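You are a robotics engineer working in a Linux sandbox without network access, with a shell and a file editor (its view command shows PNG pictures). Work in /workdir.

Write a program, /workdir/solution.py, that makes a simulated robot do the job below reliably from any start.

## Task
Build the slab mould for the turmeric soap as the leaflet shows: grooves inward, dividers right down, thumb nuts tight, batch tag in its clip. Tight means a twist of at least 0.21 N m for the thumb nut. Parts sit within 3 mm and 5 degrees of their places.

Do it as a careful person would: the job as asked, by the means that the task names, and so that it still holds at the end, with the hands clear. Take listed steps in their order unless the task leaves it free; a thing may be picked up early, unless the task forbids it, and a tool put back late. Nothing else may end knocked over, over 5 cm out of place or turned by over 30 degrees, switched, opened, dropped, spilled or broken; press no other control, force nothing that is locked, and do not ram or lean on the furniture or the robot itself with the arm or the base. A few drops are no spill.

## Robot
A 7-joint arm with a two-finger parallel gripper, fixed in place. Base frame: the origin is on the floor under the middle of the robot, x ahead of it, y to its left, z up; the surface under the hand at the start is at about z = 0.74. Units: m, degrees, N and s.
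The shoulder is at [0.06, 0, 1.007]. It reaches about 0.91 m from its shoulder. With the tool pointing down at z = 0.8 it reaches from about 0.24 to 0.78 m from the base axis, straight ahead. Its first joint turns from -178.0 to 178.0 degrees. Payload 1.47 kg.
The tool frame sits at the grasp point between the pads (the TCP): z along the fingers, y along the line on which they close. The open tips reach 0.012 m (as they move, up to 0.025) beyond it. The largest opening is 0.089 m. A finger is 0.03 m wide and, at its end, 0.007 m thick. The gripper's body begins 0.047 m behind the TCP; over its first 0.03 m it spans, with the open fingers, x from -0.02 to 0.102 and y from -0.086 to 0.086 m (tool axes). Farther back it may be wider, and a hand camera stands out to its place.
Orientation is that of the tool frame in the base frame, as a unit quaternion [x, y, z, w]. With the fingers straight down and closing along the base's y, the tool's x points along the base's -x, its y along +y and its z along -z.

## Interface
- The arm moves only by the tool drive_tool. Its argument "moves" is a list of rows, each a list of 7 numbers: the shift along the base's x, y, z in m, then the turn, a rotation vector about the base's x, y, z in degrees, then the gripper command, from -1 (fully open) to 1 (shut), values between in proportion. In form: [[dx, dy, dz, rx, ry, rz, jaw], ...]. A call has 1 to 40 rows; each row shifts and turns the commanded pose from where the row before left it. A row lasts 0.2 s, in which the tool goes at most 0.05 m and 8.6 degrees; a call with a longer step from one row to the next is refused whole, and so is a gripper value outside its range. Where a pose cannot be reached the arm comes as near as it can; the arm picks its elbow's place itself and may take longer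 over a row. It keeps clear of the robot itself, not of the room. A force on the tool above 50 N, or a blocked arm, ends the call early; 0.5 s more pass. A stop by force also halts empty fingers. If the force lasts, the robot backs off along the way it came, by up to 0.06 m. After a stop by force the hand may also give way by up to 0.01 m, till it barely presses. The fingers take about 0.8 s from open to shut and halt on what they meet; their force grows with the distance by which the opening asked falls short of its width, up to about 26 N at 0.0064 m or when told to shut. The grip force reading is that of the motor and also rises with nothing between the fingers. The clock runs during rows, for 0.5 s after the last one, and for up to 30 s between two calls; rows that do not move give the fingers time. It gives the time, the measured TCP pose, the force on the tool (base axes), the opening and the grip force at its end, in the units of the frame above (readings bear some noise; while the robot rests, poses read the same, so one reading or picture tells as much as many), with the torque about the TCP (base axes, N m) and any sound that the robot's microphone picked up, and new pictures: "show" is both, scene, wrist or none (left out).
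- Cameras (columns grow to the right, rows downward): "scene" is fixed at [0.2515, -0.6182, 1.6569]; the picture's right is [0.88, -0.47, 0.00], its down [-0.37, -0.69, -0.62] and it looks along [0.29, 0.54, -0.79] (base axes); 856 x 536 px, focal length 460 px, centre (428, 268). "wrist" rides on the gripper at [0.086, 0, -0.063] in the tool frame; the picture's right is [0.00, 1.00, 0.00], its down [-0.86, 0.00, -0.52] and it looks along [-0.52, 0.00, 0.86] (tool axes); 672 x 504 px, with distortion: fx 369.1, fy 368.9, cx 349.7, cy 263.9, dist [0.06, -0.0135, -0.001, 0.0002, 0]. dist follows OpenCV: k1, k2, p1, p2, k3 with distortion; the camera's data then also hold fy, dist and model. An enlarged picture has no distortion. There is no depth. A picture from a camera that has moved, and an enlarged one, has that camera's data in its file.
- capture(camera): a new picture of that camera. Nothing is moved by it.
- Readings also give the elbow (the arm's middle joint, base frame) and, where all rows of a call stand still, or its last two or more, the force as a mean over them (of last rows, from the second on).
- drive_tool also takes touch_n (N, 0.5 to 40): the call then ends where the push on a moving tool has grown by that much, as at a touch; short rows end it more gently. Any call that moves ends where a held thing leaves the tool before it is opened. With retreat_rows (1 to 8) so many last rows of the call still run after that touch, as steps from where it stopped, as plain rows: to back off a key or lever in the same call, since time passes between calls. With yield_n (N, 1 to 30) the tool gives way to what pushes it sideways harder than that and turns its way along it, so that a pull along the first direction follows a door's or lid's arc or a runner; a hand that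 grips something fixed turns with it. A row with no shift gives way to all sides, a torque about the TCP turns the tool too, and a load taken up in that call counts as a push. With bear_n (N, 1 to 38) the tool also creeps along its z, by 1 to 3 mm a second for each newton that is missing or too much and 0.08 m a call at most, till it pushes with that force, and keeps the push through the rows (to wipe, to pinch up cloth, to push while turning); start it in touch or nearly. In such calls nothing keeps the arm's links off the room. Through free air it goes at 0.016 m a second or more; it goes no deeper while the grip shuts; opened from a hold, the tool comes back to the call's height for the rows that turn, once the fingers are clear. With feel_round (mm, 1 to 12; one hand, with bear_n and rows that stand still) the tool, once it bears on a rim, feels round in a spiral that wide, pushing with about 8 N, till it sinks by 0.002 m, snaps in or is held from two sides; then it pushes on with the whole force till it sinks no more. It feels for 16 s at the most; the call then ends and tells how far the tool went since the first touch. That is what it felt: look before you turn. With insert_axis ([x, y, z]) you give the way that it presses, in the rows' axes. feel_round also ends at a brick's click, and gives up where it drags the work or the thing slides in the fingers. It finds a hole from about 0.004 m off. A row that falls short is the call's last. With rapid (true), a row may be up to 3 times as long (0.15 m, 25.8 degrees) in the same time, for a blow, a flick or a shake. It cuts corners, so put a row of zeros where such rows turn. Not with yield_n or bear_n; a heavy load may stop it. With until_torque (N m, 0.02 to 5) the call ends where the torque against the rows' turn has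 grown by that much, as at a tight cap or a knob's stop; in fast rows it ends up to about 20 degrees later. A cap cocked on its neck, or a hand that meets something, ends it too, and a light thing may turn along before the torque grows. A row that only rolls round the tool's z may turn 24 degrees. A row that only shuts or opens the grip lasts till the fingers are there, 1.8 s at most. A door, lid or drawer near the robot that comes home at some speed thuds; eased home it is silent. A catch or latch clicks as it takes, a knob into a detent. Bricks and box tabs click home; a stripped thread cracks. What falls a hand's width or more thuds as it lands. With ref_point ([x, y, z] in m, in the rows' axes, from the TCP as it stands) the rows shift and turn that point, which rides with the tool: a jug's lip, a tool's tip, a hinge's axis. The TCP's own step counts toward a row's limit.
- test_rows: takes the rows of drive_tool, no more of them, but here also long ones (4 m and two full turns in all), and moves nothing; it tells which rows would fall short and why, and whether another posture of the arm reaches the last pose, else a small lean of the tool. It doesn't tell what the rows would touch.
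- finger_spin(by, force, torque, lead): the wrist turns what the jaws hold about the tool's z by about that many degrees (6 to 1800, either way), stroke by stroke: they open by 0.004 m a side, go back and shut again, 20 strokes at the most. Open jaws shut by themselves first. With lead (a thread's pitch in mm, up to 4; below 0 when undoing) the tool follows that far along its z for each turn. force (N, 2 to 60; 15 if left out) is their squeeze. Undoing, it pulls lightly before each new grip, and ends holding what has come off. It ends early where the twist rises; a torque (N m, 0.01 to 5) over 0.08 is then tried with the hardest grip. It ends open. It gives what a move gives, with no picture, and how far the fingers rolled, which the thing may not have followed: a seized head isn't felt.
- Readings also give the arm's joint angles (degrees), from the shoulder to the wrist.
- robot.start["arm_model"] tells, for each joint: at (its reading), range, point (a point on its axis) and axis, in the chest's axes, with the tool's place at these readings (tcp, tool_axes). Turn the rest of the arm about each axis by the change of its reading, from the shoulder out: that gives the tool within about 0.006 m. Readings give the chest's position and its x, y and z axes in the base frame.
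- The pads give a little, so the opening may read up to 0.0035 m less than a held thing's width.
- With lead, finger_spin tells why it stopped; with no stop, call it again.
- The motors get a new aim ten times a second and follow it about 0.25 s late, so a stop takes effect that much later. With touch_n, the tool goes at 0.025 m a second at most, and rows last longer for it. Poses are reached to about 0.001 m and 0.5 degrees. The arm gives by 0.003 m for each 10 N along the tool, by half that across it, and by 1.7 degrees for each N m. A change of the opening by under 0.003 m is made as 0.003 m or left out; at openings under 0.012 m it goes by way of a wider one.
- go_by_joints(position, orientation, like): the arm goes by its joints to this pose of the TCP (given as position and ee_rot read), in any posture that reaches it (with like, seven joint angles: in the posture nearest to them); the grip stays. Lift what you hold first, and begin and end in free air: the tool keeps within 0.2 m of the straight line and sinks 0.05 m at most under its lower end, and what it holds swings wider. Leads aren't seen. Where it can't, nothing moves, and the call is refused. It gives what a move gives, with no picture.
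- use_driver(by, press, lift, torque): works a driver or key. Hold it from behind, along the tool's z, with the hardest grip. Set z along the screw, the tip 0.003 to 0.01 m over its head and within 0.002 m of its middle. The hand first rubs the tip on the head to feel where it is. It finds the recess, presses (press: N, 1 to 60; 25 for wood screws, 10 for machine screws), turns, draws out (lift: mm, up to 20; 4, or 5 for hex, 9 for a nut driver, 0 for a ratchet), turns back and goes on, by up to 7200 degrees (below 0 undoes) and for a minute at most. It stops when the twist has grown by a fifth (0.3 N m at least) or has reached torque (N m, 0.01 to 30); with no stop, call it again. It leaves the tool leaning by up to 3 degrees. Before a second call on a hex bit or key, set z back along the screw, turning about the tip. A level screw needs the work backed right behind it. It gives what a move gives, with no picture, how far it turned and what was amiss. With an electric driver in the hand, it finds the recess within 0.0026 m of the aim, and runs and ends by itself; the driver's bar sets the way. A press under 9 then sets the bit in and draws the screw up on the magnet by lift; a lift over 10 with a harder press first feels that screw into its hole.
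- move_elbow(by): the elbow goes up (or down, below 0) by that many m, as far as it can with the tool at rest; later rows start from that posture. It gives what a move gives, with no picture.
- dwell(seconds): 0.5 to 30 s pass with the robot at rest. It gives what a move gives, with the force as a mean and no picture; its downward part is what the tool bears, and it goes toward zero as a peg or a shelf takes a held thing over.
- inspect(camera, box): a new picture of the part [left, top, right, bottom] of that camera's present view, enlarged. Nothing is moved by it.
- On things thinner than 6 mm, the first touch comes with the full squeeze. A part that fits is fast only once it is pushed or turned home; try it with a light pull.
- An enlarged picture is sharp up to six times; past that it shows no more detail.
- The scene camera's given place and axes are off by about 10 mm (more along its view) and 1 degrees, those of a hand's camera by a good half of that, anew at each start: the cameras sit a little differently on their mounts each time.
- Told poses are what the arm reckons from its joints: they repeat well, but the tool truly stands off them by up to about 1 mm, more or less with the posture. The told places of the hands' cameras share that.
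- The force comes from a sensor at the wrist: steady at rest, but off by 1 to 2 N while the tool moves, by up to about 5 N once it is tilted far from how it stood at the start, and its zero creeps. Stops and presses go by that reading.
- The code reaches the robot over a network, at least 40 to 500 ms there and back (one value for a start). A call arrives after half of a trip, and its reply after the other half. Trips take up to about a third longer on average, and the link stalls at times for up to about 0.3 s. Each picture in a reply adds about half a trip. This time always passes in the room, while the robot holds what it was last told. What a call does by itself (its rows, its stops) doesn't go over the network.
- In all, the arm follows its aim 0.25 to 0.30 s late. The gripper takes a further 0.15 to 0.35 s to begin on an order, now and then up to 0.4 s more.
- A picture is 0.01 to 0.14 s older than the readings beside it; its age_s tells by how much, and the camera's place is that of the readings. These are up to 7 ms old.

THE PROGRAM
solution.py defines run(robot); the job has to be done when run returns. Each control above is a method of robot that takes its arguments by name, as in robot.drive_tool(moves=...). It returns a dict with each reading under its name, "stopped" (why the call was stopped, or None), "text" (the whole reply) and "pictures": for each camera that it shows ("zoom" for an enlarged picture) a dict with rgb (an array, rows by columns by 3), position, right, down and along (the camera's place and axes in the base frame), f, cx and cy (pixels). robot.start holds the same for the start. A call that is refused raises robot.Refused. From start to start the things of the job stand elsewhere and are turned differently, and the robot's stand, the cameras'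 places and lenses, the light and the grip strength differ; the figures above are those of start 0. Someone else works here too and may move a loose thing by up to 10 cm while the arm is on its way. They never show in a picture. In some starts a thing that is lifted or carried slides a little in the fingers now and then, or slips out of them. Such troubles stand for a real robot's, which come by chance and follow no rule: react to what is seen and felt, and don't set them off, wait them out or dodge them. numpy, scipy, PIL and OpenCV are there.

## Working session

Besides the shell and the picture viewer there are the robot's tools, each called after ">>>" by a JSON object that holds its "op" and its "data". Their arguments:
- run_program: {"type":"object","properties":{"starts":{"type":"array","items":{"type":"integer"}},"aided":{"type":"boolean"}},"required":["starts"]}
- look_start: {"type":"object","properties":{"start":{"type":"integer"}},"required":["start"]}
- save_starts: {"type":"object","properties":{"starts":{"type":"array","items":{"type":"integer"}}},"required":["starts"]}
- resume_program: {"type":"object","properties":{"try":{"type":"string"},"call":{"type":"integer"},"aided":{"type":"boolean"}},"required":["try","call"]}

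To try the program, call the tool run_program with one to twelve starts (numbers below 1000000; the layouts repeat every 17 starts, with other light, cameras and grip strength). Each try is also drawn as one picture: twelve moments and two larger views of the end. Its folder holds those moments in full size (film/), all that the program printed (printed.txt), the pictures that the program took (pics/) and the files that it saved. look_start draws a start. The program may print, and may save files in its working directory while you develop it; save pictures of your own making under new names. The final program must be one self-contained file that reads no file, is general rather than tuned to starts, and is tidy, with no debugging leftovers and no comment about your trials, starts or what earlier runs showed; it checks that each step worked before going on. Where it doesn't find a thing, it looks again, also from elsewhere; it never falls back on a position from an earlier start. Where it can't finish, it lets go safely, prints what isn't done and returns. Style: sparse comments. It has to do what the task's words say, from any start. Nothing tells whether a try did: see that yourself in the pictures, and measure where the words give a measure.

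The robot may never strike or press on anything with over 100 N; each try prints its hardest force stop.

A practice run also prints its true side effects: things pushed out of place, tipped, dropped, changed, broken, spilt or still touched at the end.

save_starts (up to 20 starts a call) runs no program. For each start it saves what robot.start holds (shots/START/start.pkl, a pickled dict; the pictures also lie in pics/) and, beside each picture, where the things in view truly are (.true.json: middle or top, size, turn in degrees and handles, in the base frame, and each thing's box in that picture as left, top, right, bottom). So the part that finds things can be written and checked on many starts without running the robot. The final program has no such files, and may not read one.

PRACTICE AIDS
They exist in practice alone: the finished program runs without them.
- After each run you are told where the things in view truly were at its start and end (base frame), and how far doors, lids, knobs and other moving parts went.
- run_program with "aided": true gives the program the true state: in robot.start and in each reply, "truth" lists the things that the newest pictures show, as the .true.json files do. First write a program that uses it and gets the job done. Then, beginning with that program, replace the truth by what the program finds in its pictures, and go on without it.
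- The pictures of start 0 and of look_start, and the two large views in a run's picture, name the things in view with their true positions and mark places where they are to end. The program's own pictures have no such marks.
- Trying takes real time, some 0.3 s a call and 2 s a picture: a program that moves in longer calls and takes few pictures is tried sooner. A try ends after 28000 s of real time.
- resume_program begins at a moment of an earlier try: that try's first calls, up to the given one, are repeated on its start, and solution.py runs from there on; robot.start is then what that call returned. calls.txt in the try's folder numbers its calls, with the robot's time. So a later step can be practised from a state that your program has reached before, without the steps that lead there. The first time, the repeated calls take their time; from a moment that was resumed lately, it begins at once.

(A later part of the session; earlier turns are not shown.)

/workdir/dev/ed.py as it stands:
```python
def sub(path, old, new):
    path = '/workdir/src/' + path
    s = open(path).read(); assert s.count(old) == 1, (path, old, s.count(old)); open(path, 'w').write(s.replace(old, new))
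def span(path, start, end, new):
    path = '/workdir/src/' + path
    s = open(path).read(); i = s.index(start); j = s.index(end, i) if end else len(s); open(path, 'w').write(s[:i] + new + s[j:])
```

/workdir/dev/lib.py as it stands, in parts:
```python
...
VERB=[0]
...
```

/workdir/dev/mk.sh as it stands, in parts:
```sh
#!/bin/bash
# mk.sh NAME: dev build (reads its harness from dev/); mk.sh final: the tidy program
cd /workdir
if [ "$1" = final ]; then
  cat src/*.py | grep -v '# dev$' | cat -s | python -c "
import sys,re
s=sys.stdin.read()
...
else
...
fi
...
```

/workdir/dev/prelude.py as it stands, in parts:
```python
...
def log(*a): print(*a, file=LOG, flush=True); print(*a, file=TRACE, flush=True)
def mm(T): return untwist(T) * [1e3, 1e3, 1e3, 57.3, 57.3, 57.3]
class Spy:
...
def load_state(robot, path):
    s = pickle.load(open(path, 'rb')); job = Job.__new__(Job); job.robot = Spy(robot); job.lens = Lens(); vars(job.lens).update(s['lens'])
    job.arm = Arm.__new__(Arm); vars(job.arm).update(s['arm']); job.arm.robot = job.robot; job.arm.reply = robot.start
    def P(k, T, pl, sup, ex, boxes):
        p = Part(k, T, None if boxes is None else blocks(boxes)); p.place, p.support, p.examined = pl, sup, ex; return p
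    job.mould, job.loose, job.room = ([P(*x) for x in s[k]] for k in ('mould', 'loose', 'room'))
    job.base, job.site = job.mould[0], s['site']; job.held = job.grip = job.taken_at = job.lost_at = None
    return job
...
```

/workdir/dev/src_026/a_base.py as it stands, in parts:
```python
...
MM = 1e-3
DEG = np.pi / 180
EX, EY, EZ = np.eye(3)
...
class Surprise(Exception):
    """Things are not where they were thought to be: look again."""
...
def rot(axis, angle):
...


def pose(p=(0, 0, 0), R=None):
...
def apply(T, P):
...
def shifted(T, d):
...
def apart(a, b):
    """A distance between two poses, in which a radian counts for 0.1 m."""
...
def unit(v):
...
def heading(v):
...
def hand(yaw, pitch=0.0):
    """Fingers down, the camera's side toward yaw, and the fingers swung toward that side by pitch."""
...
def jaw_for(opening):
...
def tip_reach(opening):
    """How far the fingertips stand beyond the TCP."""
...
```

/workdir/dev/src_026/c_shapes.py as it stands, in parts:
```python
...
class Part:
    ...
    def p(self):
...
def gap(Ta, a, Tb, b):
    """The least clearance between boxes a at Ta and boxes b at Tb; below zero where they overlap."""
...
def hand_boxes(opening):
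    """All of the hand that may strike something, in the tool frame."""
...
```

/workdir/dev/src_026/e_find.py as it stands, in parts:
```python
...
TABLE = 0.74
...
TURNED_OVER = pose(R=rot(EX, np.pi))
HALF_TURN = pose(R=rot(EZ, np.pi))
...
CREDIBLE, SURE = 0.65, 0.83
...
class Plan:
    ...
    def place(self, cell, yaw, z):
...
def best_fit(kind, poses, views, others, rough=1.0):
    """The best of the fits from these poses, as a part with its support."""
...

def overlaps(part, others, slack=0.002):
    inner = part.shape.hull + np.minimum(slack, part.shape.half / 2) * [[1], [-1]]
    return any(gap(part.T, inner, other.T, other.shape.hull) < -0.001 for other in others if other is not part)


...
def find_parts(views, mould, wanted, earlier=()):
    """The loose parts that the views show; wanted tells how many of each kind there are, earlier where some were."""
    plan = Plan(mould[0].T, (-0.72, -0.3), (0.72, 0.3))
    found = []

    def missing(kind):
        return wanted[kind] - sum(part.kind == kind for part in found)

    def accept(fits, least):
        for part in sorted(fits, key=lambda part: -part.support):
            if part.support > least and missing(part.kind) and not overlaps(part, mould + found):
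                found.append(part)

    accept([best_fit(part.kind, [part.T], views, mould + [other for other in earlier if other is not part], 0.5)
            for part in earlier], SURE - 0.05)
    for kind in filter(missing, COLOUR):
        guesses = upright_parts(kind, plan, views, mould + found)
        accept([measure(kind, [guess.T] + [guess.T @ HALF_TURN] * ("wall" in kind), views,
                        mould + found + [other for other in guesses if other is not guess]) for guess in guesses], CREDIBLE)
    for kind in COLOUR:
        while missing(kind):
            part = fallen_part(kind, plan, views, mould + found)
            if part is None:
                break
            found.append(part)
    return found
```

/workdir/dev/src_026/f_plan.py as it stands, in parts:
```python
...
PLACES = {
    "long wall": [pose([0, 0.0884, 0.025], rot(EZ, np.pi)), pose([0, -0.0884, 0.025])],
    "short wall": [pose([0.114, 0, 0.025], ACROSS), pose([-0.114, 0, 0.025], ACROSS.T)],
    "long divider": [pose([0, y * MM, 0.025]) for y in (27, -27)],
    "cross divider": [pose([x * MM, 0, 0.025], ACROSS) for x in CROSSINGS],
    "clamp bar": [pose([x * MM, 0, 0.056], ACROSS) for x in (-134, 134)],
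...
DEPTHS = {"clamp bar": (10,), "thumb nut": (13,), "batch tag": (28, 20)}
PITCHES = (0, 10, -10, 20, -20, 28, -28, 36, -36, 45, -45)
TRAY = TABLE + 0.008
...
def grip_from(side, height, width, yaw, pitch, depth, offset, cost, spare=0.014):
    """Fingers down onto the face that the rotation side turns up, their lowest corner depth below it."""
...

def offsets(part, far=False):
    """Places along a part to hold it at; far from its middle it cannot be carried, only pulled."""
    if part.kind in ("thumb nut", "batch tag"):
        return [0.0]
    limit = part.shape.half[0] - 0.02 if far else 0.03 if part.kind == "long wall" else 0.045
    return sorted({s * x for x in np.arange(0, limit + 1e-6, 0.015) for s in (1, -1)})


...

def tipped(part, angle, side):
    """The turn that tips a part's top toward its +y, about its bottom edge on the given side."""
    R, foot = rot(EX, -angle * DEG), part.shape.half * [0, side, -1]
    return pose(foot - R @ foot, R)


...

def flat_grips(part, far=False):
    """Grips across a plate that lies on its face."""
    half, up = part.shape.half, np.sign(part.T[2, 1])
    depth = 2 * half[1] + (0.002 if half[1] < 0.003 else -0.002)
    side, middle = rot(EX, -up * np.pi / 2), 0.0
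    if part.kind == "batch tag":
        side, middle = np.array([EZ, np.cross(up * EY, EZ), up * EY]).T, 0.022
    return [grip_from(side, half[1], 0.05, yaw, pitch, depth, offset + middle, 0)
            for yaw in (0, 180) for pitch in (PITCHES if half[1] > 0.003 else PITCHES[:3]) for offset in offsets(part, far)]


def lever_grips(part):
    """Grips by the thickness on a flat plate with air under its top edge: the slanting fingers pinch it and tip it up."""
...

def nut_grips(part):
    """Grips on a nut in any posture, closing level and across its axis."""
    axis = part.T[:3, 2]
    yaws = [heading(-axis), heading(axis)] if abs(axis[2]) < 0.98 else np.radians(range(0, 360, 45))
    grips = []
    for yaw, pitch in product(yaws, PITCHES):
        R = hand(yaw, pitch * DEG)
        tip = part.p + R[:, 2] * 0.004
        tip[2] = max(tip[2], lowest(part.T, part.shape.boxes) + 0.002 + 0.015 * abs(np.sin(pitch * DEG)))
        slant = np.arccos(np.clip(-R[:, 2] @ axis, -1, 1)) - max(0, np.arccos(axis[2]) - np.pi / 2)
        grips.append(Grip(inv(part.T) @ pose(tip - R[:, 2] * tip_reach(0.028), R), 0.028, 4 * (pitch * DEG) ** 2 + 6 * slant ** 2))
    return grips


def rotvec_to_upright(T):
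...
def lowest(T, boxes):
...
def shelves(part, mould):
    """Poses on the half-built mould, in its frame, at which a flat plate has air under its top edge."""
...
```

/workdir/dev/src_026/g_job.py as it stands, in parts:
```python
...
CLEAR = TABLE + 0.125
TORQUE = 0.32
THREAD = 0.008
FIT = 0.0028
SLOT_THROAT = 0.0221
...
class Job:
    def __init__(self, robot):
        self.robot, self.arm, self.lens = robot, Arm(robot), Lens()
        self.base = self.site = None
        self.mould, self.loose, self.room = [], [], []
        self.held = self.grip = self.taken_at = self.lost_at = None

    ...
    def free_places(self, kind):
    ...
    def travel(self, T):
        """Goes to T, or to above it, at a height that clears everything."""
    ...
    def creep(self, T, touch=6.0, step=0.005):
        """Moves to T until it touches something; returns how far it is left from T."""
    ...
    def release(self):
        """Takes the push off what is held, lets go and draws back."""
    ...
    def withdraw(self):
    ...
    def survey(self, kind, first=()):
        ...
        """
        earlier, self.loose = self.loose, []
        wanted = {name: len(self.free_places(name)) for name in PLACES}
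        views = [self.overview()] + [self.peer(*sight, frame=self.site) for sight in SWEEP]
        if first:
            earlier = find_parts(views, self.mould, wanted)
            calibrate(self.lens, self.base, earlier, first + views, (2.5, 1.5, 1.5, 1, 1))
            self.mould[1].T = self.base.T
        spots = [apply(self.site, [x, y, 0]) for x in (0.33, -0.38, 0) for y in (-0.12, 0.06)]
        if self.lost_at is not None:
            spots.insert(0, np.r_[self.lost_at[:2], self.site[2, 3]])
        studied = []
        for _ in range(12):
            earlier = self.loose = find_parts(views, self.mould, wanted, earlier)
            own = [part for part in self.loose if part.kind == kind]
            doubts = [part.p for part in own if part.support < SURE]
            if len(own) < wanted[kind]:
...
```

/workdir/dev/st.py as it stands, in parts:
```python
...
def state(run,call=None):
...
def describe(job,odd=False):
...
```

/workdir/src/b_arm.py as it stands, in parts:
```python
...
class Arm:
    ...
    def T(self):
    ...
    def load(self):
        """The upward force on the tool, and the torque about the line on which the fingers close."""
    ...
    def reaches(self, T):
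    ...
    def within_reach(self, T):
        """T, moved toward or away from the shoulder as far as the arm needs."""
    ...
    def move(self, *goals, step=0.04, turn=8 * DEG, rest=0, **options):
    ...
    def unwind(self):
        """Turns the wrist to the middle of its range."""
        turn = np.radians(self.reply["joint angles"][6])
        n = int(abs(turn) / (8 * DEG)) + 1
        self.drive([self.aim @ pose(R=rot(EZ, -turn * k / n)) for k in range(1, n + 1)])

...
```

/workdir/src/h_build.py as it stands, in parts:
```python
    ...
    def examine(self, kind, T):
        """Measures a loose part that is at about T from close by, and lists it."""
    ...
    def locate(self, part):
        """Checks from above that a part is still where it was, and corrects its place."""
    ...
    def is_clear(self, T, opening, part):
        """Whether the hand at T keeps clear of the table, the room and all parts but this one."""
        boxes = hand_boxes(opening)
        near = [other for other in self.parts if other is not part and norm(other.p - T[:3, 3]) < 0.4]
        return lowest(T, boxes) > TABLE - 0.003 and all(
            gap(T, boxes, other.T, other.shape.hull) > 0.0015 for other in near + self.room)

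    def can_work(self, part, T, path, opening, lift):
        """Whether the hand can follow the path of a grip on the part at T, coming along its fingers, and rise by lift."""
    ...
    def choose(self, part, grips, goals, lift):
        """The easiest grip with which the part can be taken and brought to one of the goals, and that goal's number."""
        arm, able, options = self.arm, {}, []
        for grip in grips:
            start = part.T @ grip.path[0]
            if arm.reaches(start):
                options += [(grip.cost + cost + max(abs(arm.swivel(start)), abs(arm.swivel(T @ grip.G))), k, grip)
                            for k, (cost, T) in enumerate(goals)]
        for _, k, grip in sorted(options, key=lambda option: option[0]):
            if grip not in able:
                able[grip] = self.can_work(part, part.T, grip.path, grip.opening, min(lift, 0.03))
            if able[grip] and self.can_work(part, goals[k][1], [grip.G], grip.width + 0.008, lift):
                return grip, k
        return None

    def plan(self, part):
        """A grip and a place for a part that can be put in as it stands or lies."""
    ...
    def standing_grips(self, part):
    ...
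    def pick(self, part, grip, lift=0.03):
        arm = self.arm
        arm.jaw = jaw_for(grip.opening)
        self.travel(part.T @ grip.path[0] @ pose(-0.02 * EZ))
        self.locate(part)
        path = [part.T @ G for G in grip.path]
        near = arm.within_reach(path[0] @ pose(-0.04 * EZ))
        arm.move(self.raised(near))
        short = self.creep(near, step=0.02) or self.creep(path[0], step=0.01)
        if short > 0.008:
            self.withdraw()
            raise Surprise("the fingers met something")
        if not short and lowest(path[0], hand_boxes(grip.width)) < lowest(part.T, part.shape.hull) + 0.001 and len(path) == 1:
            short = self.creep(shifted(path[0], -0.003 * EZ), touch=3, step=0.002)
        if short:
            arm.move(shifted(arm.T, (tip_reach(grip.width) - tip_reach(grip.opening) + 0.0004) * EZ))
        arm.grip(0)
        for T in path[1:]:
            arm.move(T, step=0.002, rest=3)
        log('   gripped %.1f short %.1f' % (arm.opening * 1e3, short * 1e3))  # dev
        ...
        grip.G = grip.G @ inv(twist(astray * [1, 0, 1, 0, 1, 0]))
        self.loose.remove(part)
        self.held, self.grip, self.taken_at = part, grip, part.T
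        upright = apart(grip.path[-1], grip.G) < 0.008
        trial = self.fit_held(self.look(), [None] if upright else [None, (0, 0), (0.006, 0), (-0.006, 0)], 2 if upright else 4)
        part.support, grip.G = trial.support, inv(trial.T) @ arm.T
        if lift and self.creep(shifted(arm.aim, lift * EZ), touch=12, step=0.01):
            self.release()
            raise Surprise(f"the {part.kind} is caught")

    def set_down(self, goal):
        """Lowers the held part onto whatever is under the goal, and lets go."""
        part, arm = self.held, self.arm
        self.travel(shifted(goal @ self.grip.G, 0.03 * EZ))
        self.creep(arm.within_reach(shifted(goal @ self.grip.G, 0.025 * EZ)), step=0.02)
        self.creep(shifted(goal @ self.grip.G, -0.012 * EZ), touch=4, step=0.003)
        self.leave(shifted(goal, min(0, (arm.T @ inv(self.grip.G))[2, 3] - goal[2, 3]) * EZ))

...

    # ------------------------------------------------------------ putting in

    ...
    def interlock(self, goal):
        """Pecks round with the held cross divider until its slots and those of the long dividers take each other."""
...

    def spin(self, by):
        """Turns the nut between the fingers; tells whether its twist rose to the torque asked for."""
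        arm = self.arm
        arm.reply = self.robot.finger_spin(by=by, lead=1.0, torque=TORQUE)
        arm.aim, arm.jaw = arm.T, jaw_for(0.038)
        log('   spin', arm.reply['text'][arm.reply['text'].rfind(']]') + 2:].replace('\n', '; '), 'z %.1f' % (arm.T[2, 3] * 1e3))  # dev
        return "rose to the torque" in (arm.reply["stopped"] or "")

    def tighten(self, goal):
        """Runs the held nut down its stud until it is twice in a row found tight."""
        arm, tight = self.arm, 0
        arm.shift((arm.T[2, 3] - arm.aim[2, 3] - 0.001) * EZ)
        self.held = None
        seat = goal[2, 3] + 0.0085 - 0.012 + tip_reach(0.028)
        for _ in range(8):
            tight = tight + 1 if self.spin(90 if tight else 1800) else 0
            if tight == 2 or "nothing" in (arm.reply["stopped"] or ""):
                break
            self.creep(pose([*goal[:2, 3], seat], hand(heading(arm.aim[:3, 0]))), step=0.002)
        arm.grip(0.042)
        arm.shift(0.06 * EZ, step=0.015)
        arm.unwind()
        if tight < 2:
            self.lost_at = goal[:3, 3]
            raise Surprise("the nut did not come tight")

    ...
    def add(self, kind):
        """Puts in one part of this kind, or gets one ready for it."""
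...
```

View /workdir/runs/027_start144/film.png

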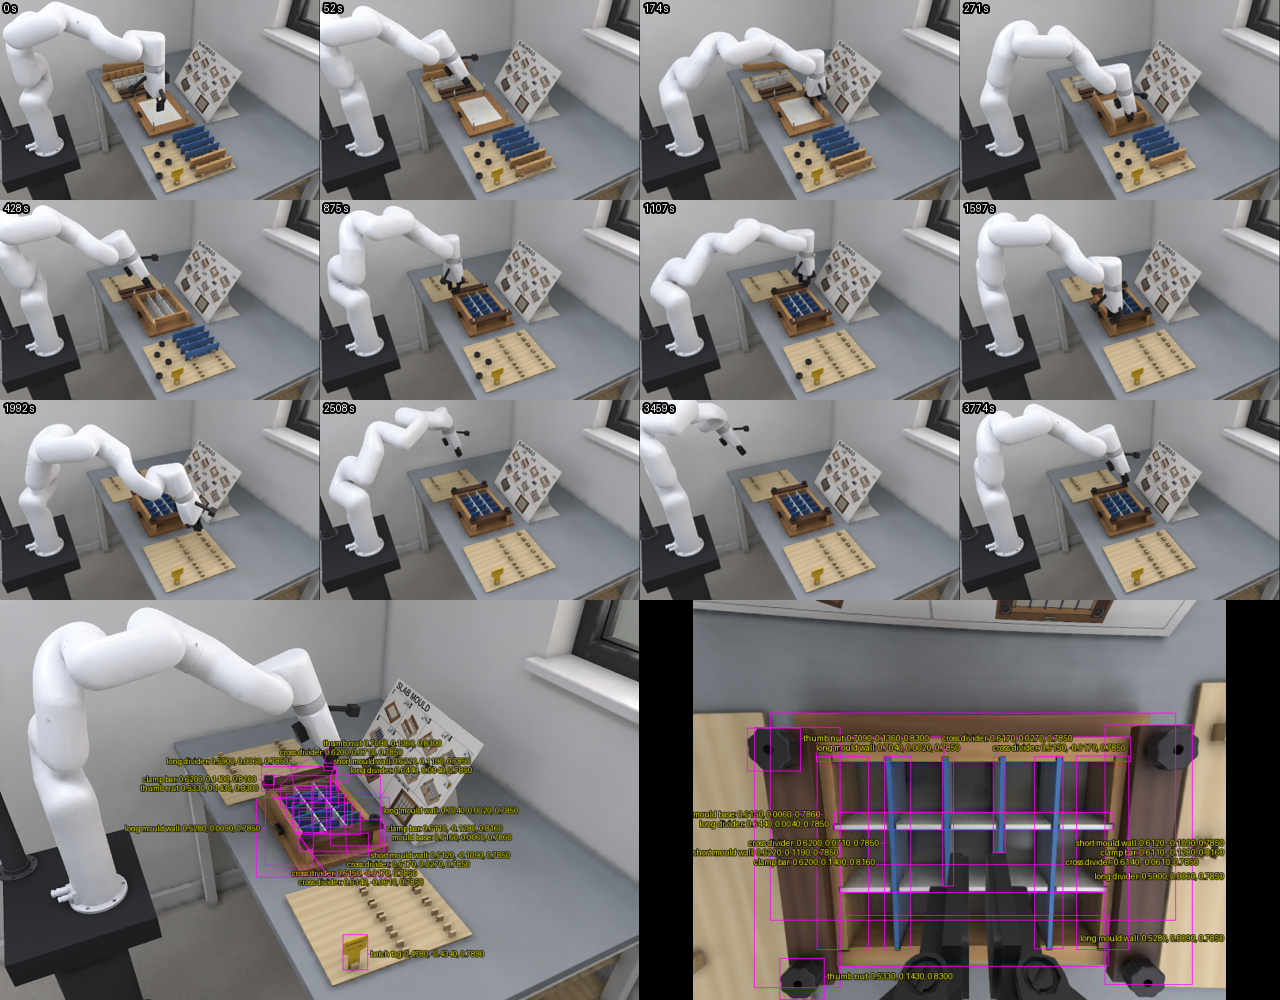

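```bash
cd /workdir && sed -n 560,590p runs/027_start144/calls.txt | tr '\n' ';'; cat > dev/run_spin.py <<'EOF'
def run(robot):
    spy = Spy(robot); arm = Arm.__new__(Arm); arm.robot, arm.reply, arm.jaw = spy, robot.start, 1.0; arm.aim = arm.T
    arm.shoulder = np.array([0.06, 0, 1.007]); p = arm.T[:3, 3].copy(); tight = 0
    log('start', p * 1e3)
    for k in range(10):
        arm.reply = r = spy.finger_spin(by=90 if tight else 1800, lead=1.0, torque=TORQUE)
        arm.aim, arm.jaw = arm.T, jaw_for(0.038)
        log(k, '%.0fs' % r['time_s'], 'z %.1f' % (arm.T[2, 3] * 1e3), r['joint angles'][6], repr(r['stopped']), '|', r['text'][r['text'].rfind(']]') + 2:].replace('\n', '; '))
        tight = tight + 1 if "rose to the torque" in (r["stopped"] or "") else 0
        arm.move(pose([*p[:2], 0.8513], hand(heading(arm.aim[:3, 0]))), step=0.002, touch_n=6, rest=1)
    log(list(r.keys()))
EOF
dev/mk.sh spin; grep -h "  spin" runs/01[78]*/log.txt | sed -E 's/[0-9]+(\.[0-9]+)?/N/g' | sort | uniq -c | sort -rn | cut -c1-400
```

```text
560 1514.2 s drive_tool;561 1517.3 s drive_tool;562 1518.7 s drive_tool;563 1520.2 s drive_tool;564 1520.3 s inspect;565 1522.6 s drive_tool;566 1524.7 s drive_tool;567 1526.0 s drive_tool;568 1532.2 s drive_tool;569 1533.0 s drive_tool;570 1597.0 s finger_spin;571 1598.6 s drive_tool;572 1660.8 s finger_spin;573 1662.1 s drive_tool;574 1698.6 s finger_spin;575 1699.9 s drive_tool;576 1715.8 s finger_spin;577 1716.8 s drive_tool;578 1729.0 s finger_spin;579 1730.0 s drive_tool;580 1746.6 s finger_spin;581 1747.7 s drive_tool;582 1779.3 s finger_spin;583 1780.4 s drive_tool;584 1788.7 s finger_spin;585 1789.8 s drive_tool;586 1791.0 s drive_tool;587 1792.5 s drive_tool;588 1797.3 s drive_tool;589 1800.0 s drive_tool;590 1801.3 s go_by_joints;built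 1855
     77    spin ; fingers rolled: N; strokes: N; stopped: the twist at the wrist rose to the torque asked for z N
     77    spin ; fingers rolled: N; strokes: N z N
      1    spin ; heard: thud; fingers rolled: N; strokes: N; stopped: the grip shut on nothing z N
      1    spin ; fingers rolled: N; strokes: N; stopped: the grip shut on nothing z N
```

>>> {"op": "resume_program", "data": {"try": "027_start144", "call": 569}}

```text
start 144: the program ran to its end; ended at 1833 s after 20 calls; force stops 0; side effects: none; picture: runs/028_start144/film.png
truly, at the start (base frame, m): mould base middle [0.616, 0.006, 0.786], turned -92.0 degrees; short mould wall middle [0.645, -0.395, 0.773], turned -3.0 degrees; long divider middle [0.585, 0.344, 0.773], turned 0.0 degrees; clamp bar middle [0.585, 0.262, 0.754], turned -90.0 degrees; long mould wall middle [0.585, 0.438, 0.773], turned 180.0 degrees; long mould wall middle [0.62, 0.53, 0.765], turned -19.0 degrees; long divider middle [0.585, 0.306, 0.773], turned 0.0 degrees; clamp bar middle [0.585, 0.214, 0.754], turned -90.0 degrees; short mould wall middle [0.643, -0.441, 0.773], turned -3.0 degrees; cross divider middle [0.653, -0.229, 0.773], turned -3.0 degrees; cross divider middle [0.651, -0.27, 0.773], turned -3.0 degrees; cross divider middle [0.649, -0.311, 0.773], turned -3.0 degrees; batch tag middle [0.478, -0.433, 0.789], turned -3.0 degrees; cross divider middle [0.647, -0.351, 0.773], turned -3.0 degrees; thumb nut middle [0.518, -0.222, 0.756], turned -93.0 degrees; thumb nut middle [0.47, -0.272, 0.756], turned -93.0 degrees
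truly, at the end (base frame, m): mould base middle [0.616, 0.006, 0.786], turned -92.0 degrees; short mould wall middle [0.622, 0.119, 0.785], turned 178.0 degrees; long divider middle [0.644, 0.004, 0.785], turned 88.0 degrees; clamp bar middle [0.611, -0.128, 0.816], turned -93.0 degrees; long mould wall middle [0.704, 0.002, 0.785], turned 88.0 degrees; long mould wall middle [0.528, 0.009, 0.785], turned -92.0 degrees; long divider middle [0.59, 0.006, 0.785], turned 88.0 degrees; clamp bar middle [0.62, 0.14, 0.816], turned -92.0 degrees; short mould wall middle [0.612, -0.109, 0.785], turned -2.0 degrees; cross divider middle [0.62, 0.071, 0.785], turned -3.0 degrees; cross divider middle [0.617, 0.027, 0.785], turned -2.0 degrees; cross divider middle [0.615, -0.017, 0.785], turned -2.0 degrees; batch tag middle [0.478, -0.434, 0.789], turned -3.0 degrees; cross divider middle [0.614, -0.061, 0.785], turned -2.0 degrees; thumb nut middle [0.533, 0.143, 0.83], turned -71.0 degrees; thumb nut middle [0.709, 0.136, 0.83], turned -72.0 degrees
```

```bash
cd /workdir && cat runs/028_start144/log.txt | cut -c1-330; cut -c1-200 runs/028_start144/trace.txt | grep "^@"; grep -h "  spin" runs/018_start10[249]/log.txt | cut -c1-120 | head -24
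```

```text
start [ 522.4 -124.7  855. ]
0 1598s z 851.8 153.4 None | ; fingers rolled: 1070.0; strokes: 7
1 1663s z 849.3 153.7 None | ; fingers rolled: 900.0; strokes: 6
2 1699s z 849.7 27.5 'the twist at the wrist rose to the torque asked for' | ; fingers rolled: 211.0; strokes: 4; stopped: the twist at the wrist rose to the torque asked for
3 1713s z 851.7 27.9 'the twist at the wrist rose to the torque asked for' | ; fingers rolled: 1.0; strokes: 2; stopped: the twist at the wrist rose to the torque asked for
4 1731s z 851.5 115.1 None | ; fingers rolled: 90.0; strokes: 3
5 1763s z 851.4 -10.8 'the twist at the wrist rose to the torque asked for' | ; fingers rolled: 43.0; strokes: 4; stopped: the twist at the wrist rose to the torque asked for
6 1782s z 851.2 41.7 None | ; fingers rolled: 90.0; strokes: 2
7 1808s z 851.1 -12.8 'the twist at the wrist rose to the torque asked for' | ; fingers rolled: 122.0; strokes: 4; stopped: the twist at the wrist rose to the torque asked for
8 1818s z 851.3 75.3 None | ; fingers rolled: 90.0; strokes: 2
9 1832s z 851.2 76.2 'the twist at the wrist rose to the torque asked for' | ; fingers rolled: 1.0; strokes: 2; stopped: the twist at the wrist rose to the torque asked for
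['stopped', 'text', 'time_s', 'position', 'ee_rot', 'wrist_force', 'mean force', 'ft_torque', 'gripper_width', 'grip_force', 'joint angles', 'elbow', 'chest position', 'chest axes', 'fingers rolled', 'strokes', 'pictures']
@1 1598s run<<module><_run_code<_run_module_as_main [ 522.9 -124.7  851.8] tilt [0.2 0.1] yaw 97.8 F [-0.3 -0.2  0.1] M [2. 0. 0.] w 41.6  
@2 1600s run<<module> [ 522.9 -124.7  851.8] tilt [0.2 0.1] yaw 97.8 F [-0.3 -0.1 -0.2] M [2. 0. 0.] w 37.6  
@3 1663s run<<module><_run_code<_run_module_as_main [ 522.8 -124.3  849.3] tilt [ 0.5 -0.7] yaw 97.6 F [-0.1 -0.4  0. ] M [7. 1. 0.] w 41.6  
@4 1664s run<<module> [ 522.2 -124.5  851.4] tilt [-0.   0.2] yaw 97.5 F [ 0.1 -0.3  0.2] M [ 3.  5. -1.] w 37.6  
@5 1699s run<<module><_run_code<_run_module_as_main [ 522.5 -124.3  849.7] tilt [0.1 0.1] yaw -134.4 F [ 0.  -0.5 -0.1] M [ 4.  4. -1.] w 41.9 the twist at the wrist rose to the torque asked for 
@6 1701s run<<module> [ 522.6 -124.3  851.7] tilt [0.1 0.1] yaw -134.4 F [-0.2 -0.5 -0.4] M [ 5.  0. -1.] w 38.1  
@7 1713s run<<module><_run_code<_run_module_as_main [ 522.8 -124.5  851.7] tilt [ 0.2 -0.2] yaw -134.7 F [-0.3 -0.4 -0.3] M [ 5. -2. -1.] w 39.2 the twist at the wrist rose to the torque asked for 
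@8 1714s run<<module> [ 522.8 -124.5  851.7] tilt [ 0.2 -0.2] yaw -134.7 F [-0.3 -0.4 -0.3] M [ 4. -1. -1.] w 39.2  
@9 1731s run<<module><_run_code<_run_module_as_main [ 523.  -124.3  851.5] tilt [-0.1 -0. ] yaw 136.4 F [ 0.  -0.1 -0.1] M [ 7. -2.  0.] w 39.2  
@10 1732s run<<module> [ 521.6 -124.9  851.6] tilt [-0.1 -0. ] yaw 136.4 F [-0.3 -0.4 -0.2] M [ 5. -2.  0.] w 39.2  
@11 1763s run<<module><_run_code<_run_module_as_main [ 522.5 -124.3  851.4] tilt [-0.  -0.2] yaw -95.1 F [-0.2 -0.3 -0.2] M [ 3.  0. -1.] w 40.0 the twist at the wrist rose to the torque asked for 
@12 1764s run<<module> [ 522.5 -124.3  851.4] tilt [-0.  -0.2] yaw -95.1 F [-0.1 -0.1  0.1] M [ 0.  1. -1.] w 40.0  
@13 1782s run<<module><_run_code<_run_module_as_main [ 522.2 -123.9  851.2] tilt [-0.   0.2] yaw -149.1 F [-0.2 -0.3  0. ] M [ 2.  1. -1.] w 40.8  
@14 1783s run<<module> [ 522.2 -124.   851.2] tilt [-0.   0.2] yaw -149.1 F [-0.1 -0.2 -0.1] M [ 1.  1. -1.] w 37.6  
@15 1808s run<<module><_run_code<_run_module_as_main [ 522.6 -124.4  851.1] tilt [-0.3 -0.1] yaw -93.1 F [ 0.  -0.3 -0.1] M [3. 2. 0.] w 41.3 the twist at the wrist rose to the torque asked for 
@16 1810s run<<module> [ 522.6 -124.4  851.1] tilt [-0.3 -0.1] yaw -93.1 F [ 0.1 -0.4 -0.1] M [4. 4. 0.] w 38.4  
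@17 1818s run<<module><_run_code<_run_module_as_main [ 522.4 -124.3  851.3] tilt [ 0.2 -0. ] yaw 176.9 F [-0.2 -0.1  0. ] M [ 0. -4. -1.] w 39.2  
@18 1819s run<<module> [ 522.4 -124.2  851.3] tilt [ 0.2 -0. ] yaw 176.9 F [-0.2 -0.2  0. ] M [0. 0. 0.] w 39.2  
@19 1832s run<<module><_run_code<_run_module_as_main [ 522.3 -125.1  851.2] tilt [-0.1 -0.1] yaw 175.9 F [-0.2 -0.1 -0.4] M [-1. -5. -1.] w 39.7 the twist at the wrist rose to the torque asked for 
@20 1833s run<<module> [ 522.3 -125.1  851.2] tilt [-0.1 -0.1] yaw 175.9 F [-0.2  0.1 -0.4] M [-3. -1. -1.] w 39.7  
   spin ; fingers rolled: 1030.0; strokes: 7 z 852.4
   spin ; fingers rolled: 900.0; strokes: 6 z 848.8
   spin ; fingers rolled: 287.0; strokes: 4; stopped: the twist at the wrist rose to the torque asked for z 849.2
   spin ; fingers rolled: 1.0; strokes: 2; stopped: the twist at the wrist rose to the torque asked for z 851.5
   spin ; fingers rolled: 1070.0; strokes: 7 z 851.3
   spin ; fingers rolled: 900.0; strokes: 6 z 848.1
   spin ; fingers rolled: 386.0; strokes: 5; stopped: the twist at the wrist rose to the torque asked for z 849.7
   spin ; fingers rolled: 1.0; strokes: 2; stopped: the twist at the wrist rose to the torque asked for z 851.1
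   spin ; fingers rolled: 1090.0; strokes: 7 z 851.6
   spin ; fingers rolled: 910.0; strokes: 6 z 849.5
   spin ; fingers rolled: 153.0; strokes: 3; stopped: the twist at the wrist rose to the torque asked for z 849.2
   spin ; fingers rolled: 0.0; strokes: 2; stopped: the twist at the wrist rose to the torque asked for z 851.3
   spin ; fingers rolled: 1160.0; strokes: 7 z 854.0
   spin ; fingers rolled: 900.0; strokes: 6 z 848.6
   spin ; fingers rolled: 122.0; strokes: 3; stopped: the twist at the wrist rose to the torque asked for z 851.1
   spin ; fingers rolled: 1.0; strokes: 2; stopped: the twist at the wrist rose to the torque asked for z 851.1
   spin ; fingers rolled: 1070.0; strokes: 7 z 851.4
   spin ; fingers rolled: 900.0; strokes: 6 z 849.1
   spin ; fingers rolled: 182.0; strokes: 4; stopped: the twist at the wrist rose to the torque asked for z 849.8
   spin ; fingers rolled: 1.0; strokes: 2; stopped: the twist at the wrist rose to the torque asked for z 852.3
   spin ; fingers rolled: 1040.0; strokes: 7 z 851.7
   spin ; fingers rolled: 890.0; strokes: 6 z 849.5
   spin ; fingers rolled: 245.0; strokes: 4; stopped: the twist at the wrist rose to the torque asked for z 851.8
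   spin ; fingers rolled: 1.0; strokes: 2; stopped: the twist at the wrist rose to the torque asked for z 851.8
```

```bash
cd /workdir && python - <<'EOF'
import sys; sys.path.insert(0,'dev')
from ed import *
# --- tightening
sub('g_job.py','TORQUE = 0.32\n','TORQUES = (0.32,) * 4 + (0.28,) * 2 + (0.24,) * 4\n')
sub('h_build.py','''    def spin(self, by):''','''    def spin(self, by, torque):''')
sub('h_build.py','torque=TORQUE)','torque=torque)')
sub('h_build.py','''        """Runs the held nut down its stud until it is twice in a row found tight."""''','''        """Runs the held nut down its stud until it is twice found tight; asks for less where the fingers slip round it."""''')
sub('h_build.py','''        for _ in range(8):
            tight = tight + 1 if self.spin(90 if tight else 1800) else 0
''','''        for torque in TORQUES:
            tight += self.spin(90 if tight else 1800, torque)
''')
# --- parts that already sit in a place
sub('e_find.py','''def overlaps(part, others, slack=0.002):
    inner = part.shape.hull + np.minimum(slack, part.shape.half / 2) * [[1], [-1]]
    return any(gap(part.T, inner, other.T, other.shape.hull) < -0.001 for other in others if other is not part)
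''','''def overlaps(part, others):
    """Whether a part would take up the room of another. Over its place in the mould (others[0]) it may interlock."""
    inner = part.shape.hull + np.minimum(0.002, part.shape.half / 2) * [[1], [-1]]
    if any(norm((apply(others[0].T, place[:3, 3]) - part.p)[:2]) < 0.008 for place in PLACES[part.kind]) and part.T[2, 2] > 0.9:
        others = [other for other in others if other.kind == part.kind]
    return any(gap(part.T, inner, other.T, other.shape.hull) < -0.001 for other in others)
''')
sub('g_job.py','''        spots = [apply(self.site, [x, y, 0])''','''        else:
            earlier += [Part(kind, shifted(self.base.T @ place, z * EZ)) for place in self.free_places(kind) for z in (0, 0.006)]
        spots = [apply(self.site, [x, y, 0])''')
sub('e_find.py','''    accept([best_fit(part.kind, [part.T], views, mould + [other for other in earlier if other is not part], 0.5)
            for part in earlier], SURE - 0.05)
''','''    accept([best_fit(part.kind, [part.T], views, mould + [other for other in earlier if norm(other.p - part.p) > 0.01], 0.5)
            for part in earlier], SURE - 0.05)
''')
# --- grips
span('f_plan.py','def offsets(part','def tipped(','''def offsets(part):
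    """Places along a part at which it can be held without tilting."""
    limit = {"thumb nut": 0, "batch tag": 0, "long wall": 0.03}.get(part.kind, 0.045)
    return sorted({s * x for x in np.arange(0, limit + 1e-6, 0.015) for s in (1, -1)})


def top_grips(part):
    """Grips from the top, by the thickness, with which a part can be put in."""
    half, nut = part.shape.half, part.kind == "thumb nut"
    ways = product(range(0, 360, 45 if nut else 180), [0] if nut else PITCHES,
                   enumerate(DEPTHS.get(part.kind, (36, 28, 18))), offsets(part), (0.014, 0.007))
    return [grip_from(np.eye(3), half[2], 2 * half[1], yaw, pitch, depth * MM, offset, 0.4 * rank + (spare < 0.01), spare)
            for yaw, pitch, (rank, depth), offset, spare in ways]


''')
sub('f_plan.py','def flat_grips(part, far=False):','def flat_grips(part):')
sub('f_plan.py','for offset in offsets(part, far)]','for offset in offsets(part)]')
sub('f_plan.py','def nut_grips(part):','''def upright_frame(part):
    """The turn after which a plate's higher long edge counts as its top."""
    return TURNED_OVER if part.T[2, 2] < 0 else np.eye(4)


def edge_grips(part):
    """Grips on a plate's higher long edge that do for moving it about: also shallow ones, and ones on its very ends."""
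    half, turn = part.shape.half, upright_frame(part)
    ends = [] if part.kind in ("long wall", "batch tag") else [s * (half[0] - x) for s in (1, -1) for x in (0.012, 0.004, -0.002)]
    ways = product((0, 180), PITCHES[:7], ((0.028, 0), (0.018, 0.5), (0.011, 1.5)), offsets(part) + ends,
                   ((0.014, 0), (0.007, 0.7), (0.003, 2)))
    grips = [grip_from(np.eye(3), half[2], 2 * half[1], yaw, pitch, depth, offset, shallow + narrow, spare)
             for yaw, pitch, (depth, shallow), offset, (spare, narrow) in ways]
    if abs(part.T[2, 1]) > 0.3:
        grips += lever_grips(Part(part.kind, part.T @ turn))
    for grip in grips:
        grip.G, grip.path = turn @ grip.G, [turn @ G for G in grip.path]
    return grips


def nut_grips(part):''')
# --- planning
sub('g_job.py','''        self.mould, self.loose, self.room = [], [], []
''','''        self.mould, self.loose, self.room, self.failed = [], [], [], []
''')
sub('h_build.py','''        """Whether the hand at T keeps clear of the table, the room and all parts but this one."""
        boxes = hand_boxes(opening)
        near = [other for other in self.parts if other is not part and norm(other.p - T[:3, 3]) < 0.4]
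        return lowest(T, boxes) > TABLE - 0.003 and all(
''','''        """Whether the hand at T keeps clear of the table or board, the room and all parts but this one."""
        boxes, floor = hand_boxes(opening), np.clip(lowest(part.T, part.shape.boxes), TABLE, TRAY)
        near = [other for other in self.parts if other is not part and norm(other.p - T[:3, 3]) < 0.4]
        return lowest(T, boxes) > floor - 0.003 and all(
''')
sub('h_build.py','''                options += [(grip.cost + cost + max(''','''                own = grip.cost + sum(3 * max(0, 1 - apart(start, T) / 0.04) for T in self.failed)
                options += [(own + cost + max(''')
sub('h_build.py','''        if short > 0.008:
            self.withdraw()
''','''        self.failed.append(path[0])
        if short > 0.008:
            self.withdraw()
''')
sub('h_build.py','''            raise Surprise(f"the {part.kind} is caught")
''','''            raise Surprise(f"the {part.kind} is caught")
        self.failed.pop()
''')
span('h_build.py','    def set_down(self, goal):','    # ------------------------------------------------------------ putting in','''    def set_down(self, goal, fall=np.eye(4)):
        """Lowers the held part onto whatever is under the goal, lets go, and measures it where it has fallen."""
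        kind, arm = self.held.kind, self.arm
        self.travel(shifted(goal @ self.grip.G, 0.03 * EZ))
        self.creep(arm.within_reach(shifted(goal @ self.grip.G, 0.025 * EZ)), step=0.02)
        self.creep(shifted(goal @ self.grip.G, -0.012 * EZ), touch=4, step=0.003)
        sunk = min(0, (arm.T @ inv(self.grip.G))[2, 3] - goal[2, 3])
        self.release()
        self.examine(kind, shifted(goal, sunk * EZ) @ fall)

    # ------------------------------------------------------------ parts that cannot be put in as they are

    def clearances(self, part, T):
        return np.array([gap(T, part.shape.hull, other.T, other.shape.hull) for other in self.parts + self.room if other is not part])

    def is_vacant(self, part, T):
        return self.clearances(part, T)[1:].min() > 0.003

    def shelf_goals(self, part):
        """The best places to lay a plate flat so that a finger gets under its top edge."""
        goals, levers = [], sorted(lever_grips(part), key=lambda grip: grip.cost)
        for shelf in shelves(part, self.mould):
            T = self.base.T @ shelf
            if self.is_vacant(part, shifted(T, 0.012 * EZ)) and gap(T, part.shape.hull, self.base.T, self.base.shape.hull[1:]) > 0.008:
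                grip = next((grip for grip in levers if self.can_work(part, T, grip.path, grip.opening + 0.002, 0.03)), None)
                if grip:
                    goals.append((grip.cost + 3 * norm(shelf[:2, 3]), T))
        log('   shelves', len(goals))  # dev
        return sorted(goals, key=lambda goal: goal[0])[:24]

    def nut_goals(self, part):
        """Poses in the middle of the emptied racks, at which a nut is turned toward upright by a quarter turn at most."""
        spots = [rack.p * [1, 1, 0] + (TRAY + 0.0085) * EZ for rack in self.room if rack.kind == "rack" and rack.shape.hull[1, 0, 0] > 0]
        spots = [p for p in spots if all(norm(p - other.p) > 0.06 for other in self.loose if other is not part)]
        tilt = rotvec_to_upright(part.T)
        turn = Rotation.from_rotvec(tilt * min(1, 90 * DEG / max(norm(tilt), 1e-6))).as_matrix() @ part.T[:3, :3]
        return [(2 * abs(norm(p[:2]) - 0.5), pose(p + 0.0055 * EZ * (norm(tilt) > 100 * DEG), rot(EZ, yaw * DEG) @ turn))
                for p in spots for yaw in range(0, 360, 45)]

    def transfers(self, part):
        """Ways to a better posture or place, the best first: each is grips, goals, and how the part falls when let go."""
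        kind, flatness, still = part.kind, abs(part.T[2, 1]), np.eye(4)
        if kind == "thumb nut":
            return [(nut_grips(part), self.nut_goals(part), still)]
        if kind == "clamp bar":
            return []
        flat = self.shelf_goals(part) if flatness > 0.7 or "wall" not in kind else []
        if "wall" in kind:
            middle = self.base.T @ pose(part.shape.half[2] * EZ)
            goals = [(0, middle), (0, middle @ HALF_TURN)] * bool(self.is_vacant(part, middle))
            ways = [(self.standing_grips(part) * bool(flatness < 0.85) + edge_grips(part), goals, still)]
        else:
            turn = upright_frame(part)
            up = np.sign((part.T @ turn)[2, 1])
            tip = turn @ tipped(part, 45 * up, -up) @ turn
            ways = [(edge_grips(part), [(cost, T @ tip) for cost, T in flat], inv(tip))]
        if flatness > 0.7:
            ways.insert(int(flatness < 0.9), (flat_grips(part), flat, still))
        return ways

    def first_transfer(self, part, ways):
        for grips, goals, fall in ways:
            choice = self.choose(part, grips, goals, 0.03)
            if choice:
                return choice[0], goals[choice[1]][1], fall
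        return None

    def finger_on(self, part, step):
        """A pose at which the shut fingertips rest on a part, and from which they can make this step."""
        top = (part.shape.half / np.maximum(np.abs(part.T[2, :3]), 1e-6)).min()
        lead = part.T[:3, 0] * (part.T[:3, 0] @ unit(step)) * part.shape.half[0]
        for ahead, pitch, yaw in product((0, 0.4, 0.8), (0, 15, 30, 45, 55), (0, 45, -45, 90, -90)):
            R = hand(heading(part.p - self.arm.shoulder) + yaw * DEG, pitch * DEG)
            T = pose(part.p + top * EZ + ahead * lead + R @ [0.015 * np.sign(pitch), 0, -tip_reach(0)], R)
            if all(self.arm.reaches(P) and self.is_clear(P, 0.005, part) for P in (T, shifted(T, step / 2), shifted(T, step))):
                return T
        return None

    def drag(self, part, ways):
        """Slides a part, with the fingertips pressed on it, the shortest way to where it can be taken; tells whether there is one."""
        arm, start = self.arm, part.T
        least = np.minimum(self.clearances(part, start) - 0.002, 0.003)
        for length, turn in product((0.03, 0.06, 0.1, 0.15), (0, 180, 90, -90, 45, -45, 135, -135)):
            step = rot(EZ, heading(start[:3, 0]) + turn * DEG) @ EX * length
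            free = all((self.clearances(part, shifted(start, share * step)) > least).all() for share in (0.25, 0.5, 0.75, 1))
            T = self.finger_on(part, step) if free and apply(inv(self.site), part.p + step)[1] > FRONT else None
            if T is None:
                continue
            part.T = shifted(start, 0.75 * step)
            helps, part.T = self.plan(part) or self.first_transfer(part, ways), start
            if helps:
                break
        else:
            return False
        log('   drag', step * 1e3, T[:3, 2] * 100)  # dev
        arm.jaw = jaw_for(0.005)
        self.travel(T)
        self.locate(part)
        self.creep(arm.within_reach(shifted(T, 0.02 * EZ)), step=0.02)
        if self.creep(shifted(T, -0.012 * EZ), touch=3, step=0.003):
            arm.move(shifted(arm.T, -0.002 * EZ), rest=2)
            self.creep(shifted(arm.aim, step), touch=10)
        self.withdraw()
        self.loose.remove(part)
        self.examine(part.kind, shifted(start, step))
        return True

    def rearrange(self, part):
        """Brings a part into a better posture or place; tells whether it could."""
        ways = self.transfers(part)
        transfer = self.first_transfer(part, ways)
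        if transfer is None:
            return self.drag(part, ways)
        log('   transfer cost %.2f' % transfer[0].cost, mm(transfer[0].G), 'open %.0f' % (transfer[0].opening * 1e3), len(transfer[0].path))  # dev
        self.pick(part, transfer[0])
        self.set_down(*transfer[1:])
        return True

''')
sub('g_job.py','THREAD = 0.008\n','FRONT = -0.17\nTHREAD = 0.008\n')
EOF
sed -i 's/job.held = job.grip = job.taken_at = job.lost_at = None/job.held = job.grip = job.taken_at = job.lost_at = None; job.failed = []/' dev/prelude.py
cat > dev/t21.py <<'EOF'
"""offline: what would rearrange do in saved states"""
from st import *
import time
class Stop(Exception): pass
def dry(job,kind=None):
    VERB[0]=1
    def stop(*a,**k): raise Stop
    job.travel=stop
    kind=kind or next(k for k in PLACES if job.free_places(k))
    for p in job.loose: p.examined=True
    t=time.time()
    try: job.add(kind)
    except Stop: pass
    except Surprise as e: print('SURPRISE',e)
    print('   %.1fs'%(time.time()-t))
if __name__=='__main__':
    for a in sys.argv[1:]:
        r,*c=a.split(':'); job=state(r,int(c[0]) if c else None); print(job.file); dry(job)
EOF
cd dev && python t21.py 026_start122 026_start125 026_start127 026_start129 026_start134 026_start135 2>&1 | cut -c1-200; cd .. && python dev/t15.py | cut -c1-150
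```

```text
/workdir/runs/026_start122/s457.pkl
# rearrange short wall [(array([268.04,  32.99,  12.89]), array([  0.25,   0.07, 100.  ]))]
   transfer cost 5.07 [-95.01   0.    42.94 174.67   0.    43.55] open 26 1
   0.7s
/workdir/runs/026_start125/s576.pkl
# rearrange short wall [(array([275.35,  31.06,  11.71]), array([  0.03, -36.46,  93.12]))]
   transfer cost 1.96 [-78.3    0.    21.8  180.01   0.     0.  ] open 26 1
   0.6s
/workdir/runs/026_start127/s814.pkl
# rearrange cross divider [(array([284.82,  39.84,   3.9 ]), array([  0.11,  79.01, -61.3 ]))]
   shelves 1
   transfer cost 0.38 [-15.   -0.  -21.8  -0.    0.    0. ] open 18 1
   0.6s
/workdir/runs/026_start129/s449.pkl
# rearrange short wall [(array([329.88,  91.92,  13.9 ]), array([ -0.06,  -0.38, 100.  ]))]
   transfer cost 3.88 [ 15.     0.    38.8  180.01   0.     0.  ] open 15 1
   1.0s
/workdir/runs/026_start134/s403.pkl
# rearrange long wall [(array([-533.41,  -11.54,  -13.02]), array([  -0.12, -100.  ,    0.39]))]
   shelves 20
SURPRISE there is no way to take the long wall
   1.4s
/workdir/runs/026_start135/s419.pkl
# rearrange short wall [(array([314.02,  37.63,  11.15]), array([ -0.09,  -0.13, 100.  ]))]
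   transfer cost 2.11 [-84.3    0.    21.8  180.01   0.     0.  ] open 26 1
   0.6s
 0 lw0 lw10L8c2.5 sw0c0.4 sw10c0.4 ld0 ld0 cd10c0.4 cd0 cd0 cd0 cb0c1.0 cb0 tn0 tn0 bt0 1s
 1 lw0 lw0c0.4 sw0 sw0 ld0 ld0 cd0 cd0 cd0 cd0 cb0c1.0 cb0 tn0 tn0 bt0 1s
 2 lw0 lw10c0.4 sw0 sw0 ld0 ld0 cd0 cd0 cd0 cd0 cb0c1.0 cb0 tn0 tn-0 bt0 1s
 3 lw-10 lw-45c0.8 sw0 sw0 ld0 ld0 cd0 cd0 cd0 cd0 cb0c1.0 cb0 tn0 tn0 bt0 1s
 4 lw0 lw:NONE sw0c0.4 sw10c0.4 ld0 ld0 cd0c0.4 cd0c0.4 cd0 cd0 cb0c1.0 cb0 tn0 tn0 bt0 1s
 5 lw0 lw-10c0.4 sw0 sw0 ld0 ld0 cd10 cd10 cd0 cd0 cb0c1.0 cb0 tn0 tn0 bt0 1s
 6 lw-10 lw-20c0.4 sw0 sw0 ld0 ld0 cd0 cd0 cd0 cd0 cb0c1.0 cb0 tn-0 tn0 bt0 1s
 7 lw0 lw-10c0.7 sw0 sw0 ld0 ld0 cd0 cd0 cd0 cd0 cb0c1.0 cb0 tn0 tn-0 bt0 1s
 8 lw0 lw0L15c3.4 sw0c0.4 sw10c0.4 ld0 ld0 cd0 cd0 cd0 cd0 cb0c1.0 cb0 tn0 tn0 bt0 1s
 9 lw0 lw0c0.4 sw10c0.4 sw:NONE ld0 ld0 cd0 cd0 cd0 cd10 cb0 cb-10 tn0 tn0 bt0 1s
10 lw0 lw0L15c3.4 sw0 sw0 ld0 ld0 cd0c0.4 cd10 cd0 cd0 cb0c1.0 cb0 tn0 tn0 bt0 1s
11 lw-10 lw:NONE sw0 sw0 ld0 ld0 cd0 cd0 cd0 cd0 cb0c1.0 cb0 tn0 tn0 bt0 1s
12 lw0 lw0L15c3.4 sw0 sw0 ld0 ld0 cd0 cd0 cd0 cd0 cb0c1.0 cb0 tn0 tn0 bt0 1s
13 lw0c0.4 lw-10c0.7 sw0 sw0 ld0 ld0 cd0 cd0 cd0 cd0 cb0c1.0 cb0 tn0 tn-0 bt0 1s
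14 lw-28 lw-45c0.8 sw0 sw0 ld10 ld10c0.4 cd0 cd0 cd0 cd0 cb0c1.0 cb0 tn0 tn-0 bt0 1s
15 lw-10c0.4 sw0 sw0 ld0 ld0c0.4 cd10 cd10 cd0 cd0 cb0c1.0 cb0 tn0 tn0 tn0 bt0 1s
16 lw0 lw:NONE sw0 sw0 ld0 ld0 cd0 cd0 cd0 cd0 cb0c1.0 cb0 tn0 tn0 bt0 1s
```

```bash
cd /workdir/dev && cat > /tmp/a.py <<'EOF'
import sys; sys.path.insert(0,'/workdir/dev')
from st import *
job=state('026_start134'); describe(job,1); part=[p for p in job.loose if p.kind=='long wall'][0]; start=part.T
print(part.p, job.site)
for o,c in zip([o for o in job.parts+job.room if o is not part],job.clearances(part,start)):
    if c<0.06: print(o.kind,c)
ways=job.transfers(part); least=np.minimum(job.clearances(part, start) - 0.002, 0.003)
for length, turn in product((0.03, 0.06, 0.1, 0.15), (0, 180, 90, -90, 45, -45, 135, -135)):
    step = rot(EZ, heading(start[:3, 0]) + turn * DEG) @ EX * length
    free = all((job.clearances(part, shifted(start, share * step)) > least).all() for share in (0.25, 0.5, 0.75, 1))
    T=job.finger_on(part,step)
    part.T=shifted(start,.75*step); g=flat_grips(part)
    n=sum(job.can_work(part,part.T,x.path,x.opening,.03) for x in g); r=sum(job.arm.reaches(part.T@x.G) for x in g); part.T=start
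    print(step,free,T is not None and T[:3,2],n,r)
L=pickle.load(open('/workdir/dev/layouts.pkl','rb'))
for t in L[9]:
    print(t['name'],t['centre'],t['yaw'],t.get('tilt'))
EOF
python /tmp/a.py
```

```text
  long wall      [-533.41  -11.54  -13.02] yaw 92 zrow [-0. -1.  0.] sup 0.94 r 0.88
[0.54 0.69 0.75] [[-0.06  1.    0.    0.52]
 [-1.   -0.06 -0.    0.16]
 [-0.   -0.    1.    0.76]
 [ 0.    0.    0.    1.  ]]
rack 0.03748616599285608
[ 0.03 -0.    0.  ] True False 0 0
[-0.03  0.    0.  ] True [ 0.4   0.58 -0.71] 0 0
[0.   0.03 0.  ] True False 0 0
[-0.   -0.03  0.  ] True [ 0.4   0.58 -0.71] 0 0
[0.02 0.02 0.  ] True False 0 0
[ 0.02 -0.02  0.  ] True [ 0.4   0.58 -0.71] 0 0
[-0.02  0.02  0.  ] True [ 0.4   0.58 -0.71] 0 0
[-0.02 -0.02  0.  ] True [ 0.4   0.58 -0.71] 0 0
[ 0.06 -0.    0.  ] True False 0 0
[-0.06  0.    0.  ] True [ 0.4   0.58 -0.71] 0 0
[0.   0.06 0.  ] True False 0 0
[-0.   -0.06  0.  ] False [ 0.4   0.58 -0.71] 0 0
[0.04 0.04 0.  ] True False 0 0
[ 0.04 -0.04  0.  ] False [ 0.4   0.58 -0.71] 0 0
[-0.04  0.04  0.  ] True [ 0.4   0.58 -0.71] 0 0
[-0.04 -0.04  0.  ] False [ 0.4   0.58 -0.71] 0 0
[ 0.1 -0.   0. ] True False 0 0
[-0.1  0.   0. ] True [ 0.4   0.58 -0.71] 0 0
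[0.  0.1 0. ] False False 0 0
[-0.  -0.1  0. ] False False 9 16
[0.07 0.07 0.  ] False False 0 0
[ 0.07 -0.07  0.  ] False False 0 0
[-0.07  0.07  0.  ] False [ 0.47  0.67 -0.57] 0 0
[-0.07 -0.07  0.  ] False [ 0.28  0.41 -0.87] 4 22
[ 0.15 -0.    0.  ] True False 0 0
[-0.15  0.    0.  ] True [ 0.4   0.58 -0.71] 0 0
[0.   0.15 0.  ] False False 0 0
[-0.   -0.15  0.  ] False False 0 36
[0.11 0.1  0.  ] False False 0 0
[ 0.1  -0.11  0.  ] False False 0 0
[-0.1   0.11  0.  ] False False 0 0
[-0.11 -0.1   0.  ] False [ 0.28  0.41 -0.87] 4 44
batch tag [0.492, -0.494, 0.789] 1.0 0.0
clamp bar [0.522, 0.208, 0.754] 81.0 0.0
clamp bar [0.599, 0.492, 0.746] 105.0 0.0
cross divider [0.653, -0.278, 0.773] 1.0 0.0
cross divider [0.654, -0.319, 0.773] 1.0 0.0
cross divider [0.655, -0.36, 0.773] 1.0 0.0
cross divider [0.656, -0.401, 0.773] 1.0 0.0
long divider [0.585, 0.294, 0.773] 0.0 0.0
long divider [0.585, 0.256, 0.773] 0.0 0.0
long mould wall [0.585, 0.388, 0.773] 180.0 0.0
long mould wall [0.585, 0.338, 0.773] 180.0 0.0
mould base [0.572, -0.05, 0.786] -88.0 0.0
short mould wall [0.657, -0.445, 0.773] 1.0 0.0
short mould wall [0.657, -0.491, 0.773] 1.0 0.0
thumb nut [0.518, -0.281, 0.756] -89.0 0.0
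thumb nut [0.398, -0.292, 0.748] -107.0 0.0
```

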